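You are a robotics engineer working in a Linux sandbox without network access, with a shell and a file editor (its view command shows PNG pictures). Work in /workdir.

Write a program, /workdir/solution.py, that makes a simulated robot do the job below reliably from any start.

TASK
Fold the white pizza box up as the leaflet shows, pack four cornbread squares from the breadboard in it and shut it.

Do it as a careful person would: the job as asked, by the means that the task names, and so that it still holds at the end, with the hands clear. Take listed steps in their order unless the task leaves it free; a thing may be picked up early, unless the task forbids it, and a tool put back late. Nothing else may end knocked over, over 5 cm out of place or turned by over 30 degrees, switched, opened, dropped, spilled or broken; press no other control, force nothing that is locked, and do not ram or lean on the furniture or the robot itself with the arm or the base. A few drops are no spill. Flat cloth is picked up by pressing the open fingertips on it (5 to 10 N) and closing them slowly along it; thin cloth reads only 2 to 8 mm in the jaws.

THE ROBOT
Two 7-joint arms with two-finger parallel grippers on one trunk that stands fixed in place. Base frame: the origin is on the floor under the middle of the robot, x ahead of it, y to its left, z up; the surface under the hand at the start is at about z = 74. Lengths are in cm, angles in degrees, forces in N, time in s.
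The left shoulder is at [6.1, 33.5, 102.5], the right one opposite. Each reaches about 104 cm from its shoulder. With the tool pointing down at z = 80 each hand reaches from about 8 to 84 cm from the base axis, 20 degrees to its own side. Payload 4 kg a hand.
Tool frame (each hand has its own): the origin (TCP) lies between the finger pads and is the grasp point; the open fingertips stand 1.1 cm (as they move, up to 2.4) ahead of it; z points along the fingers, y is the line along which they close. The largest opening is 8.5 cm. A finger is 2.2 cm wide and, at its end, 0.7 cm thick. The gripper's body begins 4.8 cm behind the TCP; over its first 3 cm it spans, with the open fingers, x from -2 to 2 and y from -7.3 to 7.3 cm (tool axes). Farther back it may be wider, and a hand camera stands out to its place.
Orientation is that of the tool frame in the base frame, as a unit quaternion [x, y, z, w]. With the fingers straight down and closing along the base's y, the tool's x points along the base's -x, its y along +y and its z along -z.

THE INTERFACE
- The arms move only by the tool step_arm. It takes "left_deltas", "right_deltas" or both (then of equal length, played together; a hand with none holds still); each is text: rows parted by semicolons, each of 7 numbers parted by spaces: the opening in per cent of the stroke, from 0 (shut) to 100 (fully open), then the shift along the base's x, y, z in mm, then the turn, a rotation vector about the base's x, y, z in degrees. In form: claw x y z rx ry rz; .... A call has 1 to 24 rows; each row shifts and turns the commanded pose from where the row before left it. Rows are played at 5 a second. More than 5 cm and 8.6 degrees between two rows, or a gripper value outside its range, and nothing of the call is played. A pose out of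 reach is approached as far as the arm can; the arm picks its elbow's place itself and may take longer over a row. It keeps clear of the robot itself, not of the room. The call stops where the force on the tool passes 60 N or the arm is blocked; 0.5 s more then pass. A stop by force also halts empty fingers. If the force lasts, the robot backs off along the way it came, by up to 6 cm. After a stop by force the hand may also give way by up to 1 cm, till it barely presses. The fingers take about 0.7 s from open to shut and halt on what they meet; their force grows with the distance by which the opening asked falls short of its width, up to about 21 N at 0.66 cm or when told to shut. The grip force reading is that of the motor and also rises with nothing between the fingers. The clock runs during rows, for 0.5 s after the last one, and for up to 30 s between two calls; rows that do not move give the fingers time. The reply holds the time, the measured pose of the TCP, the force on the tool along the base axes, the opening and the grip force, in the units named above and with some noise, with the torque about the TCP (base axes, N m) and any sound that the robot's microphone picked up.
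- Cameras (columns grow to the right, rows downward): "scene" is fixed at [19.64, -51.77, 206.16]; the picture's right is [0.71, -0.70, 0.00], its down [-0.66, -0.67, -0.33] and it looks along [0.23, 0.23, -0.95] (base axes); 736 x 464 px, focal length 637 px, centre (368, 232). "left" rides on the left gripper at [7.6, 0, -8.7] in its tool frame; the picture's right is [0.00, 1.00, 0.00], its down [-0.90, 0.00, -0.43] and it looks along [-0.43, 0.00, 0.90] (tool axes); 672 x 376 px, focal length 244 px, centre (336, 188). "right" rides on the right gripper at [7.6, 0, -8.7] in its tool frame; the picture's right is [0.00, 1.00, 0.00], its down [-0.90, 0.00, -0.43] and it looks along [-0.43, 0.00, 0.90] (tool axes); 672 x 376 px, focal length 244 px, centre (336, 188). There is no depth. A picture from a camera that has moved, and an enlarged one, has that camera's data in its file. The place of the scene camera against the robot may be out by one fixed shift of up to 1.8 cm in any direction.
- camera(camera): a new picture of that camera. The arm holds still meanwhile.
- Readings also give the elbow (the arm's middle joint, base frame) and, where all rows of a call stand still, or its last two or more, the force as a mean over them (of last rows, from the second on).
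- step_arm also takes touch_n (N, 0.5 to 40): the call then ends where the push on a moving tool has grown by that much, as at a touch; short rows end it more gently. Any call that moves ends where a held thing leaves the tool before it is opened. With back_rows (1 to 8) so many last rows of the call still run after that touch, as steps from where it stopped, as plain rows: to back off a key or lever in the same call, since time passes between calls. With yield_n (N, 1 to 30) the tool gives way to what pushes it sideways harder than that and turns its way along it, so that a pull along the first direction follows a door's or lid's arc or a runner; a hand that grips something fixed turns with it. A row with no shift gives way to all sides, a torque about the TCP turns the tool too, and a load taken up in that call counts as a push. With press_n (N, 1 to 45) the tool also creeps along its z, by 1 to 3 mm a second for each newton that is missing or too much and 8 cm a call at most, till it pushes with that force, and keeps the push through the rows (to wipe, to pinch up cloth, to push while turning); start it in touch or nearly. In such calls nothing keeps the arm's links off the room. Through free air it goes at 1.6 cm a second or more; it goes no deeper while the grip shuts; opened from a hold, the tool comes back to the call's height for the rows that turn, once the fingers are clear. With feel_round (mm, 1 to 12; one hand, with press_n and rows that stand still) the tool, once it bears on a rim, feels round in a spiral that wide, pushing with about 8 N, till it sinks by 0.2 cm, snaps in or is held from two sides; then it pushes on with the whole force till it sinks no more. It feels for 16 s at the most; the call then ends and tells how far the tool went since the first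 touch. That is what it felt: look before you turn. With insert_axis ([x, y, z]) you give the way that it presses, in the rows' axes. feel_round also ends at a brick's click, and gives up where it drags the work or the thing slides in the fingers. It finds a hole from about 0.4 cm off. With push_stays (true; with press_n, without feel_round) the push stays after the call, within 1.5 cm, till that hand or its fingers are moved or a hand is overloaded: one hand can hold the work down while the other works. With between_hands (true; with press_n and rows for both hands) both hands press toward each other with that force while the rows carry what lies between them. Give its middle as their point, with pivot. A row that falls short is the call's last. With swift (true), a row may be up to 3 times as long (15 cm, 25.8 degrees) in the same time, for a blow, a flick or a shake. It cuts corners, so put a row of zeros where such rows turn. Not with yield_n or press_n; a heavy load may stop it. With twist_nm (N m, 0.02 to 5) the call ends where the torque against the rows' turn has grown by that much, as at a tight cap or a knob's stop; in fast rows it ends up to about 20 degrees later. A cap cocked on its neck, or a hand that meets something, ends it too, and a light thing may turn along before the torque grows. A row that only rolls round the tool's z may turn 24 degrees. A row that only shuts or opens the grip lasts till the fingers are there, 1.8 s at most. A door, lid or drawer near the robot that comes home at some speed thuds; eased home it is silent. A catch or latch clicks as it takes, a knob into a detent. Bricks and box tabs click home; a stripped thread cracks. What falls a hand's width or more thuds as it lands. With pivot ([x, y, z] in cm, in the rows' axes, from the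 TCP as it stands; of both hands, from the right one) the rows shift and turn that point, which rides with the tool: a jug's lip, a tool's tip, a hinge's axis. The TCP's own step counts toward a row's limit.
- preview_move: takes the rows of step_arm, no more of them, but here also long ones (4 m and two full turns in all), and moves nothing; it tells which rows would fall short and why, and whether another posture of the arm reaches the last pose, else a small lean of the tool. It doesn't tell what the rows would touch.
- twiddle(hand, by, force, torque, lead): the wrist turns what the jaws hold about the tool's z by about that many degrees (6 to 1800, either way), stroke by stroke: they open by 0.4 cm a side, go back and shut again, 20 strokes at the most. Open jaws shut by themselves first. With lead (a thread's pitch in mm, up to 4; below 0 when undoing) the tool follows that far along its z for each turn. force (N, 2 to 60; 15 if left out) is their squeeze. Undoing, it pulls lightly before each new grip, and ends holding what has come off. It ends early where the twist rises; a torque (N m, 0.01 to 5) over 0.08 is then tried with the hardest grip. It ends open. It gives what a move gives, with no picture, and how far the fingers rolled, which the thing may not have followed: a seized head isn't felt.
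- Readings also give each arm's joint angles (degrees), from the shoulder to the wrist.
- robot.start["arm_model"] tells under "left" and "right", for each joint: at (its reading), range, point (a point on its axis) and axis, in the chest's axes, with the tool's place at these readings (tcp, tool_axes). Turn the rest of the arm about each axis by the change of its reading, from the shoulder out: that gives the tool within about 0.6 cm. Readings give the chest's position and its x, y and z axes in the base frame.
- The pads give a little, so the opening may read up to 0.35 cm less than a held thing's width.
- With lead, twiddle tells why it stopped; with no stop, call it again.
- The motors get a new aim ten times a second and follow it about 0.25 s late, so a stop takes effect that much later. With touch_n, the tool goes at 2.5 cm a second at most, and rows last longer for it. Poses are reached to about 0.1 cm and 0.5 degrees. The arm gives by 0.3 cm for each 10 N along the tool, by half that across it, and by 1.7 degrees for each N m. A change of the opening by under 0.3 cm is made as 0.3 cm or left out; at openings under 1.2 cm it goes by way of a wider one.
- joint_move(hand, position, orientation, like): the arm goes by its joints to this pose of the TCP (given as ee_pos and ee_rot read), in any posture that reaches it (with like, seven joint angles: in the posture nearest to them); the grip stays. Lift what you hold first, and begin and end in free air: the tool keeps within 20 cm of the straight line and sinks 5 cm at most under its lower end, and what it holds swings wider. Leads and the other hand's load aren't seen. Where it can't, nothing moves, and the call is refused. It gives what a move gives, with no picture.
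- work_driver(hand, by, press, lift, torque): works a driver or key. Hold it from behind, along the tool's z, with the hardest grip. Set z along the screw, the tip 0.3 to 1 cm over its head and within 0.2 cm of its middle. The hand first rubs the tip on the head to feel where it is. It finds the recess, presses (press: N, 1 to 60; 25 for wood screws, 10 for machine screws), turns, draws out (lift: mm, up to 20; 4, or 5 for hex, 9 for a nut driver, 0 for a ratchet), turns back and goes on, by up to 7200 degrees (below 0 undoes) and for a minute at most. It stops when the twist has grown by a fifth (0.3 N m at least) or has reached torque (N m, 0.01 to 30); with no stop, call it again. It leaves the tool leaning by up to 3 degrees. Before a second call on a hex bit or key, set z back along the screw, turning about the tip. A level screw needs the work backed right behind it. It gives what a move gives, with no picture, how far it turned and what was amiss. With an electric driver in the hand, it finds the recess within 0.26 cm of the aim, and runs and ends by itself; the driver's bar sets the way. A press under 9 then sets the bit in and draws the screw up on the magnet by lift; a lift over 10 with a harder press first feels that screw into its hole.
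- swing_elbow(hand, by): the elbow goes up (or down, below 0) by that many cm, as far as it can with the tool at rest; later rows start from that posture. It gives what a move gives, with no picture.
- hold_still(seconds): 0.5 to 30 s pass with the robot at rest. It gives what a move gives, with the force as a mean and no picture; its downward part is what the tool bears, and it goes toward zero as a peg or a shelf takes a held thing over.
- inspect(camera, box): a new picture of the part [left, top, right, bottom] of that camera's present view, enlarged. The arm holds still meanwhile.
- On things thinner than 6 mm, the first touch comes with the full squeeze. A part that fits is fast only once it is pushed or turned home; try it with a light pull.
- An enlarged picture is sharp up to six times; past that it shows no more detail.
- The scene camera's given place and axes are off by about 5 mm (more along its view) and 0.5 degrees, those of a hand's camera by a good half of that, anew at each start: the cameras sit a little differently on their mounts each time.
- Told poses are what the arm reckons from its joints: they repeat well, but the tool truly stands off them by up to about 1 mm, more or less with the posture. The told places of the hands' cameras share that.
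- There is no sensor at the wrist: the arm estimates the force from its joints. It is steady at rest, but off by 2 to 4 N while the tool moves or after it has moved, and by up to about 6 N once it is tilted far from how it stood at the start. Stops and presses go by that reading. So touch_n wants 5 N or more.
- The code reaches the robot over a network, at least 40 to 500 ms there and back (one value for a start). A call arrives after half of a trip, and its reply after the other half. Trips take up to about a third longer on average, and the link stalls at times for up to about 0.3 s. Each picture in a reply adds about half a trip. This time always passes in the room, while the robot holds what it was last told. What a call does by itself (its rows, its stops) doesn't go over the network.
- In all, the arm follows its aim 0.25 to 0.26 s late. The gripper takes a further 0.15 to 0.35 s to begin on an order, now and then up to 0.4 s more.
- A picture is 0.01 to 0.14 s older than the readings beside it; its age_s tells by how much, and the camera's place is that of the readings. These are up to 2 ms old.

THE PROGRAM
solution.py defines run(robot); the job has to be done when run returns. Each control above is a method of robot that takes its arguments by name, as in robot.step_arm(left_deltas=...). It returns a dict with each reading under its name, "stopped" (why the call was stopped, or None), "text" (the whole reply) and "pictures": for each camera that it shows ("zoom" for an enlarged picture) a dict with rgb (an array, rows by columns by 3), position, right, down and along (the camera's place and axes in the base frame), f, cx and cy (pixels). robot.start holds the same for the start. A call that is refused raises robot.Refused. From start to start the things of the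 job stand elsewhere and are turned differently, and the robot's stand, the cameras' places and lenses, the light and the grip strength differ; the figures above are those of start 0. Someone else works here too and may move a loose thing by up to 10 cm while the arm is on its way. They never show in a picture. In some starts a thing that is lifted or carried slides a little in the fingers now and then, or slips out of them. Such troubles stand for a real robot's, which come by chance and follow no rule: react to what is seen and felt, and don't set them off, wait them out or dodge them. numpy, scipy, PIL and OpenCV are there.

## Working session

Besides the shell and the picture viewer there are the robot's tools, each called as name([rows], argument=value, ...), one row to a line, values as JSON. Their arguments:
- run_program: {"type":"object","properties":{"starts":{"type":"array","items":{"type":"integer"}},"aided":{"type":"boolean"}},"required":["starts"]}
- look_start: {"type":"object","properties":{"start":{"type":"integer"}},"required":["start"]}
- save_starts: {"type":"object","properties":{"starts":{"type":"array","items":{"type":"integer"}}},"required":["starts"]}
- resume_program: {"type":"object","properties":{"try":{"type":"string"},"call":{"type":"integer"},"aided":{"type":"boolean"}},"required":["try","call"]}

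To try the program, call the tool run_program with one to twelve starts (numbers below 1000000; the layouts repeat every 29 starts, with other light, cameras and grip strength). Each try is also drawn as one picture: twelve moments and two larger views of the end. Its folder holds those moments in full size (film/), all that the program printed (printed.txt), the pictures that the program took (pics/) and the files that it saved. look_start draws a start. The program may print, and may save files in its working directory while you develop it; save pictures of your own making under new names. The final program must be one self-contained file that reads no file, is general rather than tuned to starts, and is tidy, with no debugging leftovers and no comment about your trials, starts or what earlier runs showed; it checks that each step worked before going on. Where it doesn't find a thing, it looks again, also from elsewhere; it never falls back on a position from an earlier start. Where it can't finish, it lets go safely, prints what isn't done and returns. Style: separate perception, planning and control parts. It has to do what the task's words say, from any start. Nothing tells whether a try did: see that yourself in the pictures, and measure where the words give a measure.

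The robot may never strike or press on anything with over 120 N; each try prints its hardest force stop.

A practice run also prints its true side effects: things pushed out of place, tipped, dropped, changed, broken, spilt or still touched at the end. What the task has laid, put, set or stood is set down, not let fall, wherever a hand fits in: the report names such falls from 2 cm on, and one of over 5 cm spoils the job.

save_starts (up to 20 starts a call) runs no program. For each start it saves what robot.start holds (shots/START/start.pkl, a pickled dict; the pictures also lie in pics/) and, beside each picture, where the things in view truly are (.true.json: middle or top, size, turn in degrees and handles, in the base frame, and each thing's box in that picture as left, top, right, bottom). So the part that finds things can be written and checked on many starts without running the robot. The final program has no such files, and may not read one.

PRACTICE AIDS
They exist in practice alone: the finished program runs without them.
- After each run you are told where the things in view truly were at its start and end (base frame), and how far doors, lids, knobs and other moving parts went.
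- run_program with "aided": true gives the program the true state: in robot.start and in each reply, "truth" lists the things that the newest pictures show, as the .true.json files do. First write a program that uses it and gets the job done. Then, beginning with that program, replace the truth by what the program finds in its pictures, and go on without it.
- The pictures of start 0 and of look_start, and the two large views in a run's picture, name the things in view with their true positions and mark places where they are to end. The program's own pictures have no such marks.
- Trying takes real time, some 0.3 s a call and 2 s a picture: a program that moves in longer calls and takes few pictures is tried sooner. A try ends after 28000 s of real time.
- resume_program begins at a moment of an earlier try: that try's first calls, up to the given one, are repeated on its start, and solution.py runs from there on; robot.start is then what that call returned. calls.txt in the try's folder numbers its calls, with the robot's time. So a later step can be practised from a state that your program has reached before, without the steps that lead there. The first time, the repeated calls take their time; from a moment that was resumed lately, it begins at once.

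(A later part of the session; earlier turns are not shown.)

```bash
cd /workdir; wc -l src/*.py dev/*.py
```

```text
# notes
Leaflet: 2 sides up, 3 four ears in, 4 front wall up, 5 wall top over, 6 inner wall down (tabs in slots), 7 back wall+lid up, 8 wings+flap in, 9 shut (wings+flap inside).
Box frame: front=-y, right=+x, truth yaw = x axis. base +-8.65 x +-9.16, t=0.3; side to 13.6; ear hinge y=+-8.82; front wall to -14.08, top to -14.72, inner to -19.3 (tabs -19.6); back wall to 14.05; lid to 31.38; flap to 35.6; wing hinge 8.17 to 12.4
Gripper (Robotiq 2F85, tool frame, shut): pads z -1.5..2.3(2.4), x+-1.1, y+-0.7; finger backs to z=1.7,y+-1.25,x+-0.75; linkage (y+-2.9,z-2.2)->(y+-6.2,z-6.5), x+-1.7; body r 3.7 from z=-10; camera cube x 6.5..9.8,z -11.6..-8.4; block x -5.3..-3,z -12.2..-8.4; vision module x 4..9,y+-5,z-16..-13
step_arm gives no pictures. truth limited to ~16 things. dev: ./mk dev/lib0.py dev/eN.py -> solution.py ; tools/mont.py out cols scale files
   148 src/a_geom.py
   269 src/b_see.py
   476 src/c_plan.py
    85 src/d_ctrl.py
    42 dev/dbg.py
    19 dev/e1.py
    14 dev/e10.py
    12 dev/e11.py
    12 dev/e12.py
     4 dev/e13.py
    14 dev/e14.py
     8 dev/e15.py
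     6 dev/e16.py
     4 dev/e17.py
    34 dev/e18.py
    20 dev/e19.py
    21 dev/e2.py
     7 dev/e20.py
    15 dev/e21.py
    13 dev/e22.py
     3 dev/e23.py
     9 dev/e24.py
     8 dev/e3.py
    24 dev/e4.py
    13 dev/e5.py
    20 dev/e6.py
    11 dev/e7.py
    11 dev/e8.py
    10 dev/e9.py
   144 dev/j1.py
    56 dev/j2.py
    52 dev/j3.py
    95 dev/lib0.py
   149 dev/m1.py
   173 dev/old_c_plan.py
    85 dev/old_d_ctrl.py
    12 dev/s1.py
    15 dev/t_plan.py
  2113 total
```

```bash
cd /workdir; cat src/a_geom.py
```

```text
import itertools
import re

import cv2
import numpy as np
from scipy.optimize import least_squares
from scipy.spatial.transform import Rotation

# ======================================================================================
# Geometry: lengths in cm, angles in degrees
# ======================================================================================
EX, EY, UP = np.eye(3)
TABLE_Z = 74.0


def vec(*values):
    return np.array(values, float)


def unit(v):
    return np.asarray(v, float) / np.linalg.norm(v)


def wrap(angle):
    return (angle + 180) % 360 - 180


def azimuth(v):
    return np.degrees(np.arctan2(v[1], v[0]))


def cos_sin(angle):
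    return np.cos(np.radians(angle)), np.sin(np.radians(angle))


def heading(angle):
    return vec(*cos_sin(angle), 0)


def rotation(vector):
    return cv2.Rodrigues(np.radians(np.asarray(vector, float)))[0]


def turn(axis, angle):
    return rotation(unit(axis) * angle)


def rotation_vector(R):
    return np.degrees(Rotation.from_matrix(R).as_rotvec())


def axes(z, x):
    """The orientation whose z is the given one and whose x is as near as can be to x."""
    z = unit(z)
    x = unit(x - z * (x @ z))
    return np.column_stack([x, np.cross(z, x), z])


# ======================================================================================
# The box: rigid panels on creases, described as the flat blank lies
# (origin under the middle of the base, x along the front wall, y toward the lid)
# ======================================================================================
CARD = 0.3
SIDE_X, BASE_Y, EAR_Y, WALL = 8.65, 9.16, 8.82, 4.95
LID_Y, WING_X, FLAP_Y, TUCK = 14.05, 8.2, 31.38, 4.17


def both_sides(half):
    return half + [(-x, y) for x, y in reversed(half)]


def make_panels():
    """name: (parent, middle of its crease, direction away from the crease, outline)"""
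    panels = {
        "base": (None, None, None, both_sides([(SIDE_X, -BASE_Y), (SIDE_X, BASE_Y)])),
        "front": ("base", (0, -BASE_Y), -EY, both_sides([(8.8, -14.08), (8.8, -BASE_Y)])),
        "top": ("front", (0, -14.08), -EY, both_sides([(8.4, -14.72), (8.4, -14.08)])),
        "inner": ("top", (0, -14.72), -EY, both_sides([(8.1, -19.45), (8.4, -14.72)])),
        "back": ("base", (0, BASE_Y), EY, both_sides([(8.7, BASE_Y), (8.7, LID_Y)])),
        "lid": ("back", (0, LID_Y), EY, both_sides([(8.3, LID_Y), (8.3, FLAP_Y)])),
        "flap": ("lid", (0, FLAP_Y), EY, both_sides([(7.8, FLAP_Y), (6.6, 35.57)])),
    }
    side = [(SIDE_X, -8.85), (13.6, -8.85), (13.6, 8.85), (SIDE_X, 8.85)]
    ear = [(9.0, EAR_Y), (13.4, EAR_Y), (13.4, 12.63), (12.4, 14.6), (9.0, 14.6)]
    wing = [(WING_X, 14.77), (9.28, 15.03), (10.33, 15.92), (11.29, 17.24), (12.35, 19.33),
            (12.35, 29.24), (WING_X, 30.87)]
    for sx in (1, -1):
        panels["side", sx] = ("base", (sx * SIDE_X, 0), sx * EX, [(sx * x, y) for x, y in side])
        panels["wing", sx] = ("lid", (sx * WING_X, 24), sx * EX, [(sx * x, y) for x, y in wing])
        for sy in (1, -1):
            panels["ear", sx, sy] = (("side", sx), (sx * 11.2, sy * EAR_Y), sy * EY,
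                                     [(sx * x, sy * y) for x, y in ear])
    return panels


PANELS = make_panels()
CORNERS = [vec(*[(x, y, z) for x, y in panel[3] for z in (0, CARD)]) for panel in PANELS.values()]
CAKE, BEVEL, BOARD = (4.6, 5.2, 3.0), 0.33, 1.0


class Box:
    """Where the box lies on the table and how far each crease is folded."""

    def __init__(self, x, y, yaw, folds=None):
        self.centre, self.yaw, self.folds = vec(x, y, TABLE_Z), yaw, dict(folds or {})
        self.R = turn(UP, yaw)

    def folded(self, folds):
        return Box(*self.centre[:2], self.yaw, {**self.folds, **folds})

    def moved(self, x, y, yaw):
        return Box(x, y, yaw, self.folds)

    def point(self, x, y, z=0.0):
        return self.centre + self.R @ vec(x, y, z)

    def frame(self, panel):
        """(R, t) that takes the flat blank's coordinates on this panel into the room."""
        parent, crease, out, _ = PANELS[panel]
        if parent is None:
            return self.R, self.centre
        R, t = self.frame(parent)
        fold, pivot = rotation(vec(out[1], -out[0], 0) * self.folds.get(panel, 0.0)), vec(*crease, CARD / 2)
        return R @ fold, t + R @ (pivot - fold @ pivot)

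    def solids(self):
        """The corners of each panel, in the room."""
        frames = [self.frame(panel) for panel in PANELS]
        return [corners @ R.T + t for corners, (R, t) in zip(CORNERS, frames)]

    def rims(self):
        """Points along the edges of all panels."""
        return np.vstack([np.linspace(a, b, int(np.linalg.norm(b - a) / 1.5) + 2)
                          for corners in self.solids() for a, b in zip(corners[::2], np.roll(corners[::2], 1, axis=0))])


class Square:
    """A cornbread square: the middle of its underside, its heading and its size."""

    def __init__(self, x, y, z, yaw, size=CAKE):
        self.foot, self.yaw, self.size = vec(x, y, z), yaw, vec(*size)

    def solids(self):
        signs = vec(*itertools.product((-1, 1), repeat=3))
        corners = np.vstack([signs * (self.size / 2 - BEVEL * (1 - face)) for face in np.eye(3)])
        return [corners @ turn(UP, self.yaw).T + self.foot + self.size[2] / 2 * UP]
```

```bash
cd /workdir; cat src/b_see.py
```

```text
# ======================================================================================
# Perception
# ======================================================================================
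MOUNT_ERROR = vec(0.3, 0.3, 0.3, 0.3, 0.3, 0.3)      # of a hand's camera: shift and turn
MAP_ORIGIN, MAP_CELL, MAP_SHAPE = vec(0, -100), 0.5, (230, 320)
NEAREST_X = 31.0                                     # the hands do no work nearer to the trunk
MAP_XY = MAP_ORIGIN + MAP_CELL * np.moveaxis(np.indices(MAP_SHAPE), 0, -1)


def sample(image, pixels, nearest=False):
    pixels = np.asarray(pixels, np.float32)
    return cv2.remap(image.astype(np.float32), pixels[..., 0], pixels[..., 1],
                     cv2.INTER_NEAREST if nearest else cv2.INTER_LINEAR)


class View:
    """One picture, with the colour ratios that tell card, wood and cake apart."""

    def __init__(self, picture, error=np.zeros(6), opening=None):
        self.place = vec(*picture["position"])
        self.axes = vec(picture["right"], picture["down"], picture["along"])
        self.focus, self.middle, self.error = picture["f"], vec(picture["cx"], picture["cy"]) - 0.5, error
        red, green, blue = np.moveaxis(cv2.GaussianBlur(picture["rgb"].astype(np.float32), (0, 0), 0.7) + 1, 2, 0)
        self.red, self.green, self.blue = red, green / red, blue / red
        row, column = np.indices(red.shape)
        self.clear = np.ones(red.shape, bool)
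        if opening is not None:
            aside = abs(column - self.middle[0])
            self.clear = (row < 203 + 0.45 * np.maximum(0, aside - 30 - 11 * opening)) | (aside < 9 * opening) & (row < 325)
        pale = self.blue > np.where(red > 245, 0.85, 0.70)
        self.wood = self.clear & ~pale & (self.blue > 0.28) & (self.green > 0.66) & (self.green < 1.02)
        self.card = self.clear & pale & (self.green > 0.85) & (self.green < 1.15) & (red > 35)
        self.wood_blue = np.median(self.blue[self.wood]) if self.wood.any() else 0.5
        self.cake = self.clear & (self.blue < 0.82 * self.wood_blue) & (self.green > 0.48) & (self.green < 0.95)
        self.glow = np.log(red) - 1.5 * np.log(np.where(self.green > 0.45, self.blue, 1).clip(0.5 * self.wood_blue, 1))

    def camera(self, error=None):
        error = self.error if error is None else error
        return self.place + error[:3] @ self.axes, rotation(error[3:]) @ self.axes

    def project(self, points, error=None):
        place, camera_axes = self.camera(error)
        seen = (points - place) @ camera_axes.T
        return self.middle + self.focus * seen[..., :2] / np.maximum(seen[..., 2:], 1.0)

    def on_level(self, pixel, z):
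        place, camera_axes = self.camera()
        ray = np.append((pixel - self.middle) / self.focus, 1) @ camera_axes
        return place + ray * (z - place[2]) / ray[2]

    def on_map(self, image, z=TABLE_Z):
        """The image as it lies on the table top, or on another level."""
        return sample(image, self.project(np.dstack([MAP_XY, np.full(MAP_SHAPE, z)])))

    def hull(self, corners):
        pixels = self.project(corners)
        return pixels, cv2.convexHull(pixels.astype(np.float32), clockwise=False, returnPoints=False)[:, 0]

    def cover(self, solids):
        """Which pixels the solids cover."""
        mask = np.zeros(self.red.shape, np.uint8)
        for pixels, hull in map(self.hull, solids):
            cv2.fillConvexPoly(mask, np.round(16 * pixels[hull]).astype(np.int32), 1, shift=4)
        return mask

    def outline(self, solids):
        """Points on the outline of the solids, as blends of their corners, and its normals."""
        blends, normals, first = [], [], 0
        for corners in solids:
            pixels, hull = self.hull(corners)
            for a, b in zip(hull, np.roll(hull, -1)):
                side = pixels[b] - pixels[a]
                length = np.linalg.norm(side)
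                for along in np.arange(3.0, min(length, 600) - 2.5, 3.0):
                    blends.append((first + a, first + b, along / length))
                    normals.append(vec(side[1], -side[0]) / length)
            first += len(corners)
        blends, normals = np.reshape(blends, (-1, 3)), np.reshape(normals, (-1, 2))
        beyond = self.project(blend(solids, blends)) + 2.5 * normals
        keep = sample(self.clear & ~self.cover(solids).astype(bool), beyond[None], nearest=True)[0] > 0
        return blends[keep], normals[keep]

    def edges(self, image, pixels, normals, reach, least):
        """Along each normal, where the image falls most steeply, and whether it does so clearly."""
        steps = np.arange(-reach - 2, reach + 2.1, 0.5)
        profile = sample(image, pixels[:, None] + steps[:, None] * normals[:, None])
        fall = profile[:, :-6] - profile[:, 6:]
        steps = steps[3:-3]
        peak = np.argmax(fall * (1 - 0.3 * (steps / (reach + 1)) ** 2), axis=1)
        height = fall[np.arange(len(peak)), peak]
        weight = np.maximum(fall - 0.6 * height[:, None], 0) * (abs(steps - steps[peak, None]) < 2.6) + 1e-9
        offset = weight @ steps / weight.sum(axis=1)
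        return pixels + offset[:, None] * normals, height > least

    def card_edges(self, pixels, normals, reach):
        found, clear = self.edges(np.clip(self.blue, 0.3, 1.05), pixels, normals, reach, 0.10)
        inside, outside = (sample(mask, (found + by * normals)[None])[0] > 0.4
                           for mask, by in ((self.card, -2.5), (self.wood, 3.5)))
        return found, clear & inside & outside

    def cake_edges(self, pixels, normals, reach):
        found, clear = self.edges(self.glow, pixels, normals, reach, 0.2)
        return found, clear & (sample(self.cake, (found - 3 * normals)[None])[0] > 0.4)


def blend(solids, blends):
    corners = np.vstack(solids)
    a, b = corners[blends[:, 0].astype(int)], corners[blends[:, 1].astype(int)]
    return a + blends[:, 2:] * (b - a)


def fit_outline(views, build, start, spread, find_edges, reaches):
    """Moves a model till its outline lies on the edges in the pictures.

    build(values) gives the solids and the camera's error (None: as known). The result is the
    values and the number of outline points that lie on an edge, and of those in view.
    """
    values = start = vec(*start)
    for reach in reaches:
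        solids, error = build(values)
        matches = []
        for view in views:
            view.error = view.error if error is None else error
            blends, normals = view.outline(solids)
            if len(blends):
                found, good = find_edges(view, view.project(blend(solids, blends)), normals, reach)
                matches.append((view, blends[good], normals[good], found[good], len(good)))

        def misses(values):
            solids, error = build(values)
            return np.concatenate([[]] + [((view.project(blend(solids, blends), error) - found) * normals).sum(axis=1)
                                          for view, blends, normals, found, _ in matches])

        def residuals(values):
            miss = misses(values)
            return np.r_[miss / np.sqrt(1 + (4 * miss / reach) ** 2) / 1.5, (values - start) / spread]

        values = least_squares(residuals, values, x_scale=np.minimum(spread, 2), max_nfev=8).x
    return values, int((abs(misses(values)) < 1.3).sum()), sum(match[4] for match in matches)


def likeness(view):
    return view.card.astype(np.float32) - view.wood


def search_box(views, box, turns, reach):
    """The place near the given one where the box's shape best fits what is white on the table."""
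    white = sum(view.on_map(likeness(view)) for view in views).clip(-1, 1)
    shape = np.zeros(MAP_SHAPE, np.uint8)
    eye = views[0].place
    middle = vec(*MAP_SHAPE) / 2
    for corners in box.solids():
        cast = eye[:2] + (corners[:, :2] - eye[:2]) * (eye[2] - TABLE_Z) / np.maximum(eye[2] - corners[:, 2:], 5)
        cells = (cast - box.centre[:2]) / MAP_CELL + middle
        cv2.fillConvexPoly(shape, cv2.convexHull(np.round(cells[:, ::-1]).astype(np.int32)), 1)
    ring = cv2.dilate(shape, np.ones((11, 11))) - shape
    pattern = (shape / shape.sum() - ring / ring.sum()).astype(np.float32)
    near = np.linalg.norm(MAP_XY - box.centre[:2], axis=2) < reach
    best = (-np.inf, box)
    for angle in turns:
        turned = cv2.warpAffine(pattern, cv2.getRotationMatrix2D(tuple(middle[::-1]), angle, 1), MAP_SHAPE[::-1])
        score = np.where(near, cv2.filter2D(white, -1, turned, borderType=cv2.BORDER_CONSTANT), -np.inf)
        cell = np.unravel_index(score.argmax(), MAP_SHAPE)
        if score[cell] > best[0]:
            best = (score[cell], box.moved(*MAP_XY[cell], wrap(box.yaw + angle)))
    return best[1]


def search_fold(view, box, panel, angles):
    white = likeness(view)
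    return box.folded({panel: max(angles, key=lambda angle: (
        (view.cover(box.folded({panel: angle}).solids()) * white).sum() - 0.3 * abs(angle - box.folds.get(panel, 0))))})


def fit_box(views, box, panels=(), calibrate=False):
    """The box with its place and these creases fitted, and how much of its outline was found."""
    def make(values):
        return Box(*values[:3], {**box.folds, **dict(zip(panels, values[3:]))})

    start = [*box.centre[:2], box.yaw] + [box.folds.get(panel, 0.0) for panel in panels] + [0.0] * 6 * calibrate
    spread = np.r_[3, 3, 10, [8] * len(panels), MOUNT_ERROR[:6 * calibrate]]
    values, found, count = fit_outline(
        views, lambda values: (make(values).solids(), values[-6:] if calibrate else None),
        start, spread, View.card_edges, (9, 5, 3, 2.5))
    if calibrate:
        for view in views:
            view.error = values[-6:]
    return make(values), found / max(count, 60)


def on_dark_ground(view, square):
    """Whether the square stands on the board, which is darker than it, as the table and the card are not."""
    rim = vec(*[np.clip(1.5 * heading(angle), -1, 1) for angle in range(0, 360, 10)]) * (square.size / 2 + 0.7)
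    pixels = view.project(rim @ turn(UP, square.yaw).T + square.foot)[None]
    cover = view.cover(square.solids()) > 0
    ground = sample(view.red, pixels)[sample(view.clear & ~cover, pixels) > 0.99]
    return not (len(ground) and cover.any()) or np.percentile(ground, 40) < 0.8 * np.median(view.red[cover])


def fit_square(view, x, y):
    """The square near (x, y) that best fits the picture, and how much of its outline was found."""
    def fit(start, spread, reaches):
        values, found, count = fit_outline([view], lambda values: (Square(*values).solids(), None),
                                           start, spread, View.cake_edges, reaches)
        return found / max(count, 12), tuple(values)

    size = view.focus / np.linalg.norm(vec(x, y, TABLE_Z + 3) - view.place)
    rough = max(fit((x, y, TABLE_Z + BOARD, yaw), vec(2, 2, 0.01, 30), (size, size / 2)) for yaw in (0, 45, 90, 135))[1]
    z = TABLE_Z + BOARD * on_dark_ground(view, Square(*rough))
    share, values = max(fit((*rough[:2], z, rough[3] + yaw), vec(2, 2, 0.01, 30), (size, size / 2, 3, 2.5))
                        for yaw in (0, 90))
    return Square(*values), share


def find_squares(view):
    """The cornbread squares in a picture: warm spots that are brighter than what lies around."""
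    level = TABLE_Z + 2.5
    seen, glow, cake = (view.on_map(image, level) for image in (view.clear, view.glow * view.clear, view.cake))
    radius = np.linalg.norm(np.indices((21, 21)) - 10, axis=0) * MAP_CELL

    def mean(image, where):
        kernel = where.astype(np.float32) / where.sum()
        return cv2.filter2D(image, -1, kernel) / np.maximum(cv2.filter2D(seen, -1, kernel), 1e-3)

    disc, ring = radius < 2.1, (radius > 3.4) & (radius < 4.6)
    whole = cv2.blur(seen, (11, 11)) > 0.8
    contrast = np.where(whole & (mean(cake, disc) > 0.7), mean(glow, disc) - mean(glow, ring), 0)
    peaks = (contrast > 0.3) & (contrast == cv2.dilate(contrast, np.ones((13, 13))))
    fits = [fit_square(view, x, y) for x, y in MAP_XY[peaks]]
    return [square for square, share in fits if share > 0.6]


def flat_cover(solids):
    mask = np.zeros(MAP_SHAPE, np.uint8)
    for corners in solids:
        cells = np.round((corners[:, :2] - MAP_ORIGIN) / MAP_CELL).astype(np.int32)
        cv2.fillConvexPoly(mask, cv2.convexHull(cells[:, ::-1]), 1)
    return mask


class Room:
    """What stands on the table besides the box: the board, the squares, and all that is not seen to be bare."""

    def __init__(self, views, box, squares):
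        board = flat_cover(Square(*square.foot, square.yaw, square.size + vec(3.6, 5.6, 0)).solids()[0] for square in squares)
        bare = cv2.dilate(board, np.ones((7, 7))) > 0
        for view in views:
            wood = view.wood & ((view.blue < 1.25 * view.wood_blue) | (view.red > 245))
            bare |= view.on_map(wood | cv2.dilate(view.cover(box.solids()), np.ones((7, 7))) & view.clear) > 0.5
        tall = (~bare & (MAP_XY[..., 0] > NEAREST_X)).astype(np.uint8)
        tall = cv2.morphologyEx(cv2.morphologyEx(tall, cv2.MORPH_OPEN, np.ones((5, 5))), cv2.MORPH_CLOSE, np.ones((9, 9)))
        cakes = flat_cover(square.solids()[0] for square in squares)
        self.layers = [(MAP_CELL * cv2.distanceTransform(1 - mask, cv2.DIST_L2, 5), TABLE_Z + height)
                       for mask, height in ((tall, 12), (cakes, BOARD + CAKE[2]), (board, BOARD))]

    def clearance(self, points):
        """How far each point is from the nearest of these things."""
        cells = np.round((points[..., :2] - MAP_ORIGIN) / MAP_CELL).astype(int).clip(0, vec(*MAP_SHAPE).astype(int) - 1)
        return np.min([np.hypot(distance[cells[..., 0], cells[..., 1]], np.maximum(0, points[..., 2] - top))
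                       for distance, top in self.layers], axis=0)


def wood_instead(view, box):
    """The area in square cm of bare table that shows where the box should be."""
    scale = view.focus / np.linalg.norm(box.point(0, 8) - view.place)
    inside = vec(*[box.point(x, y, z) for x in (-8, 8) for y in (-8, 8) for z in (0, 3.3)])
    expected = view.cover(box.solids()) & ~view.cover([inside]) if "inner" in box.folds else view.cover(box.solids())
    rim, spot = (np.ones((int(size * scale) + 2,) * 2) for size in (1.4, 0.6))
    return cv2.morphologyEx(cv2.erode(expected, rim) & view.wood, cv2.MORPH_OPEN, spot).sum() / scale ** 2
```

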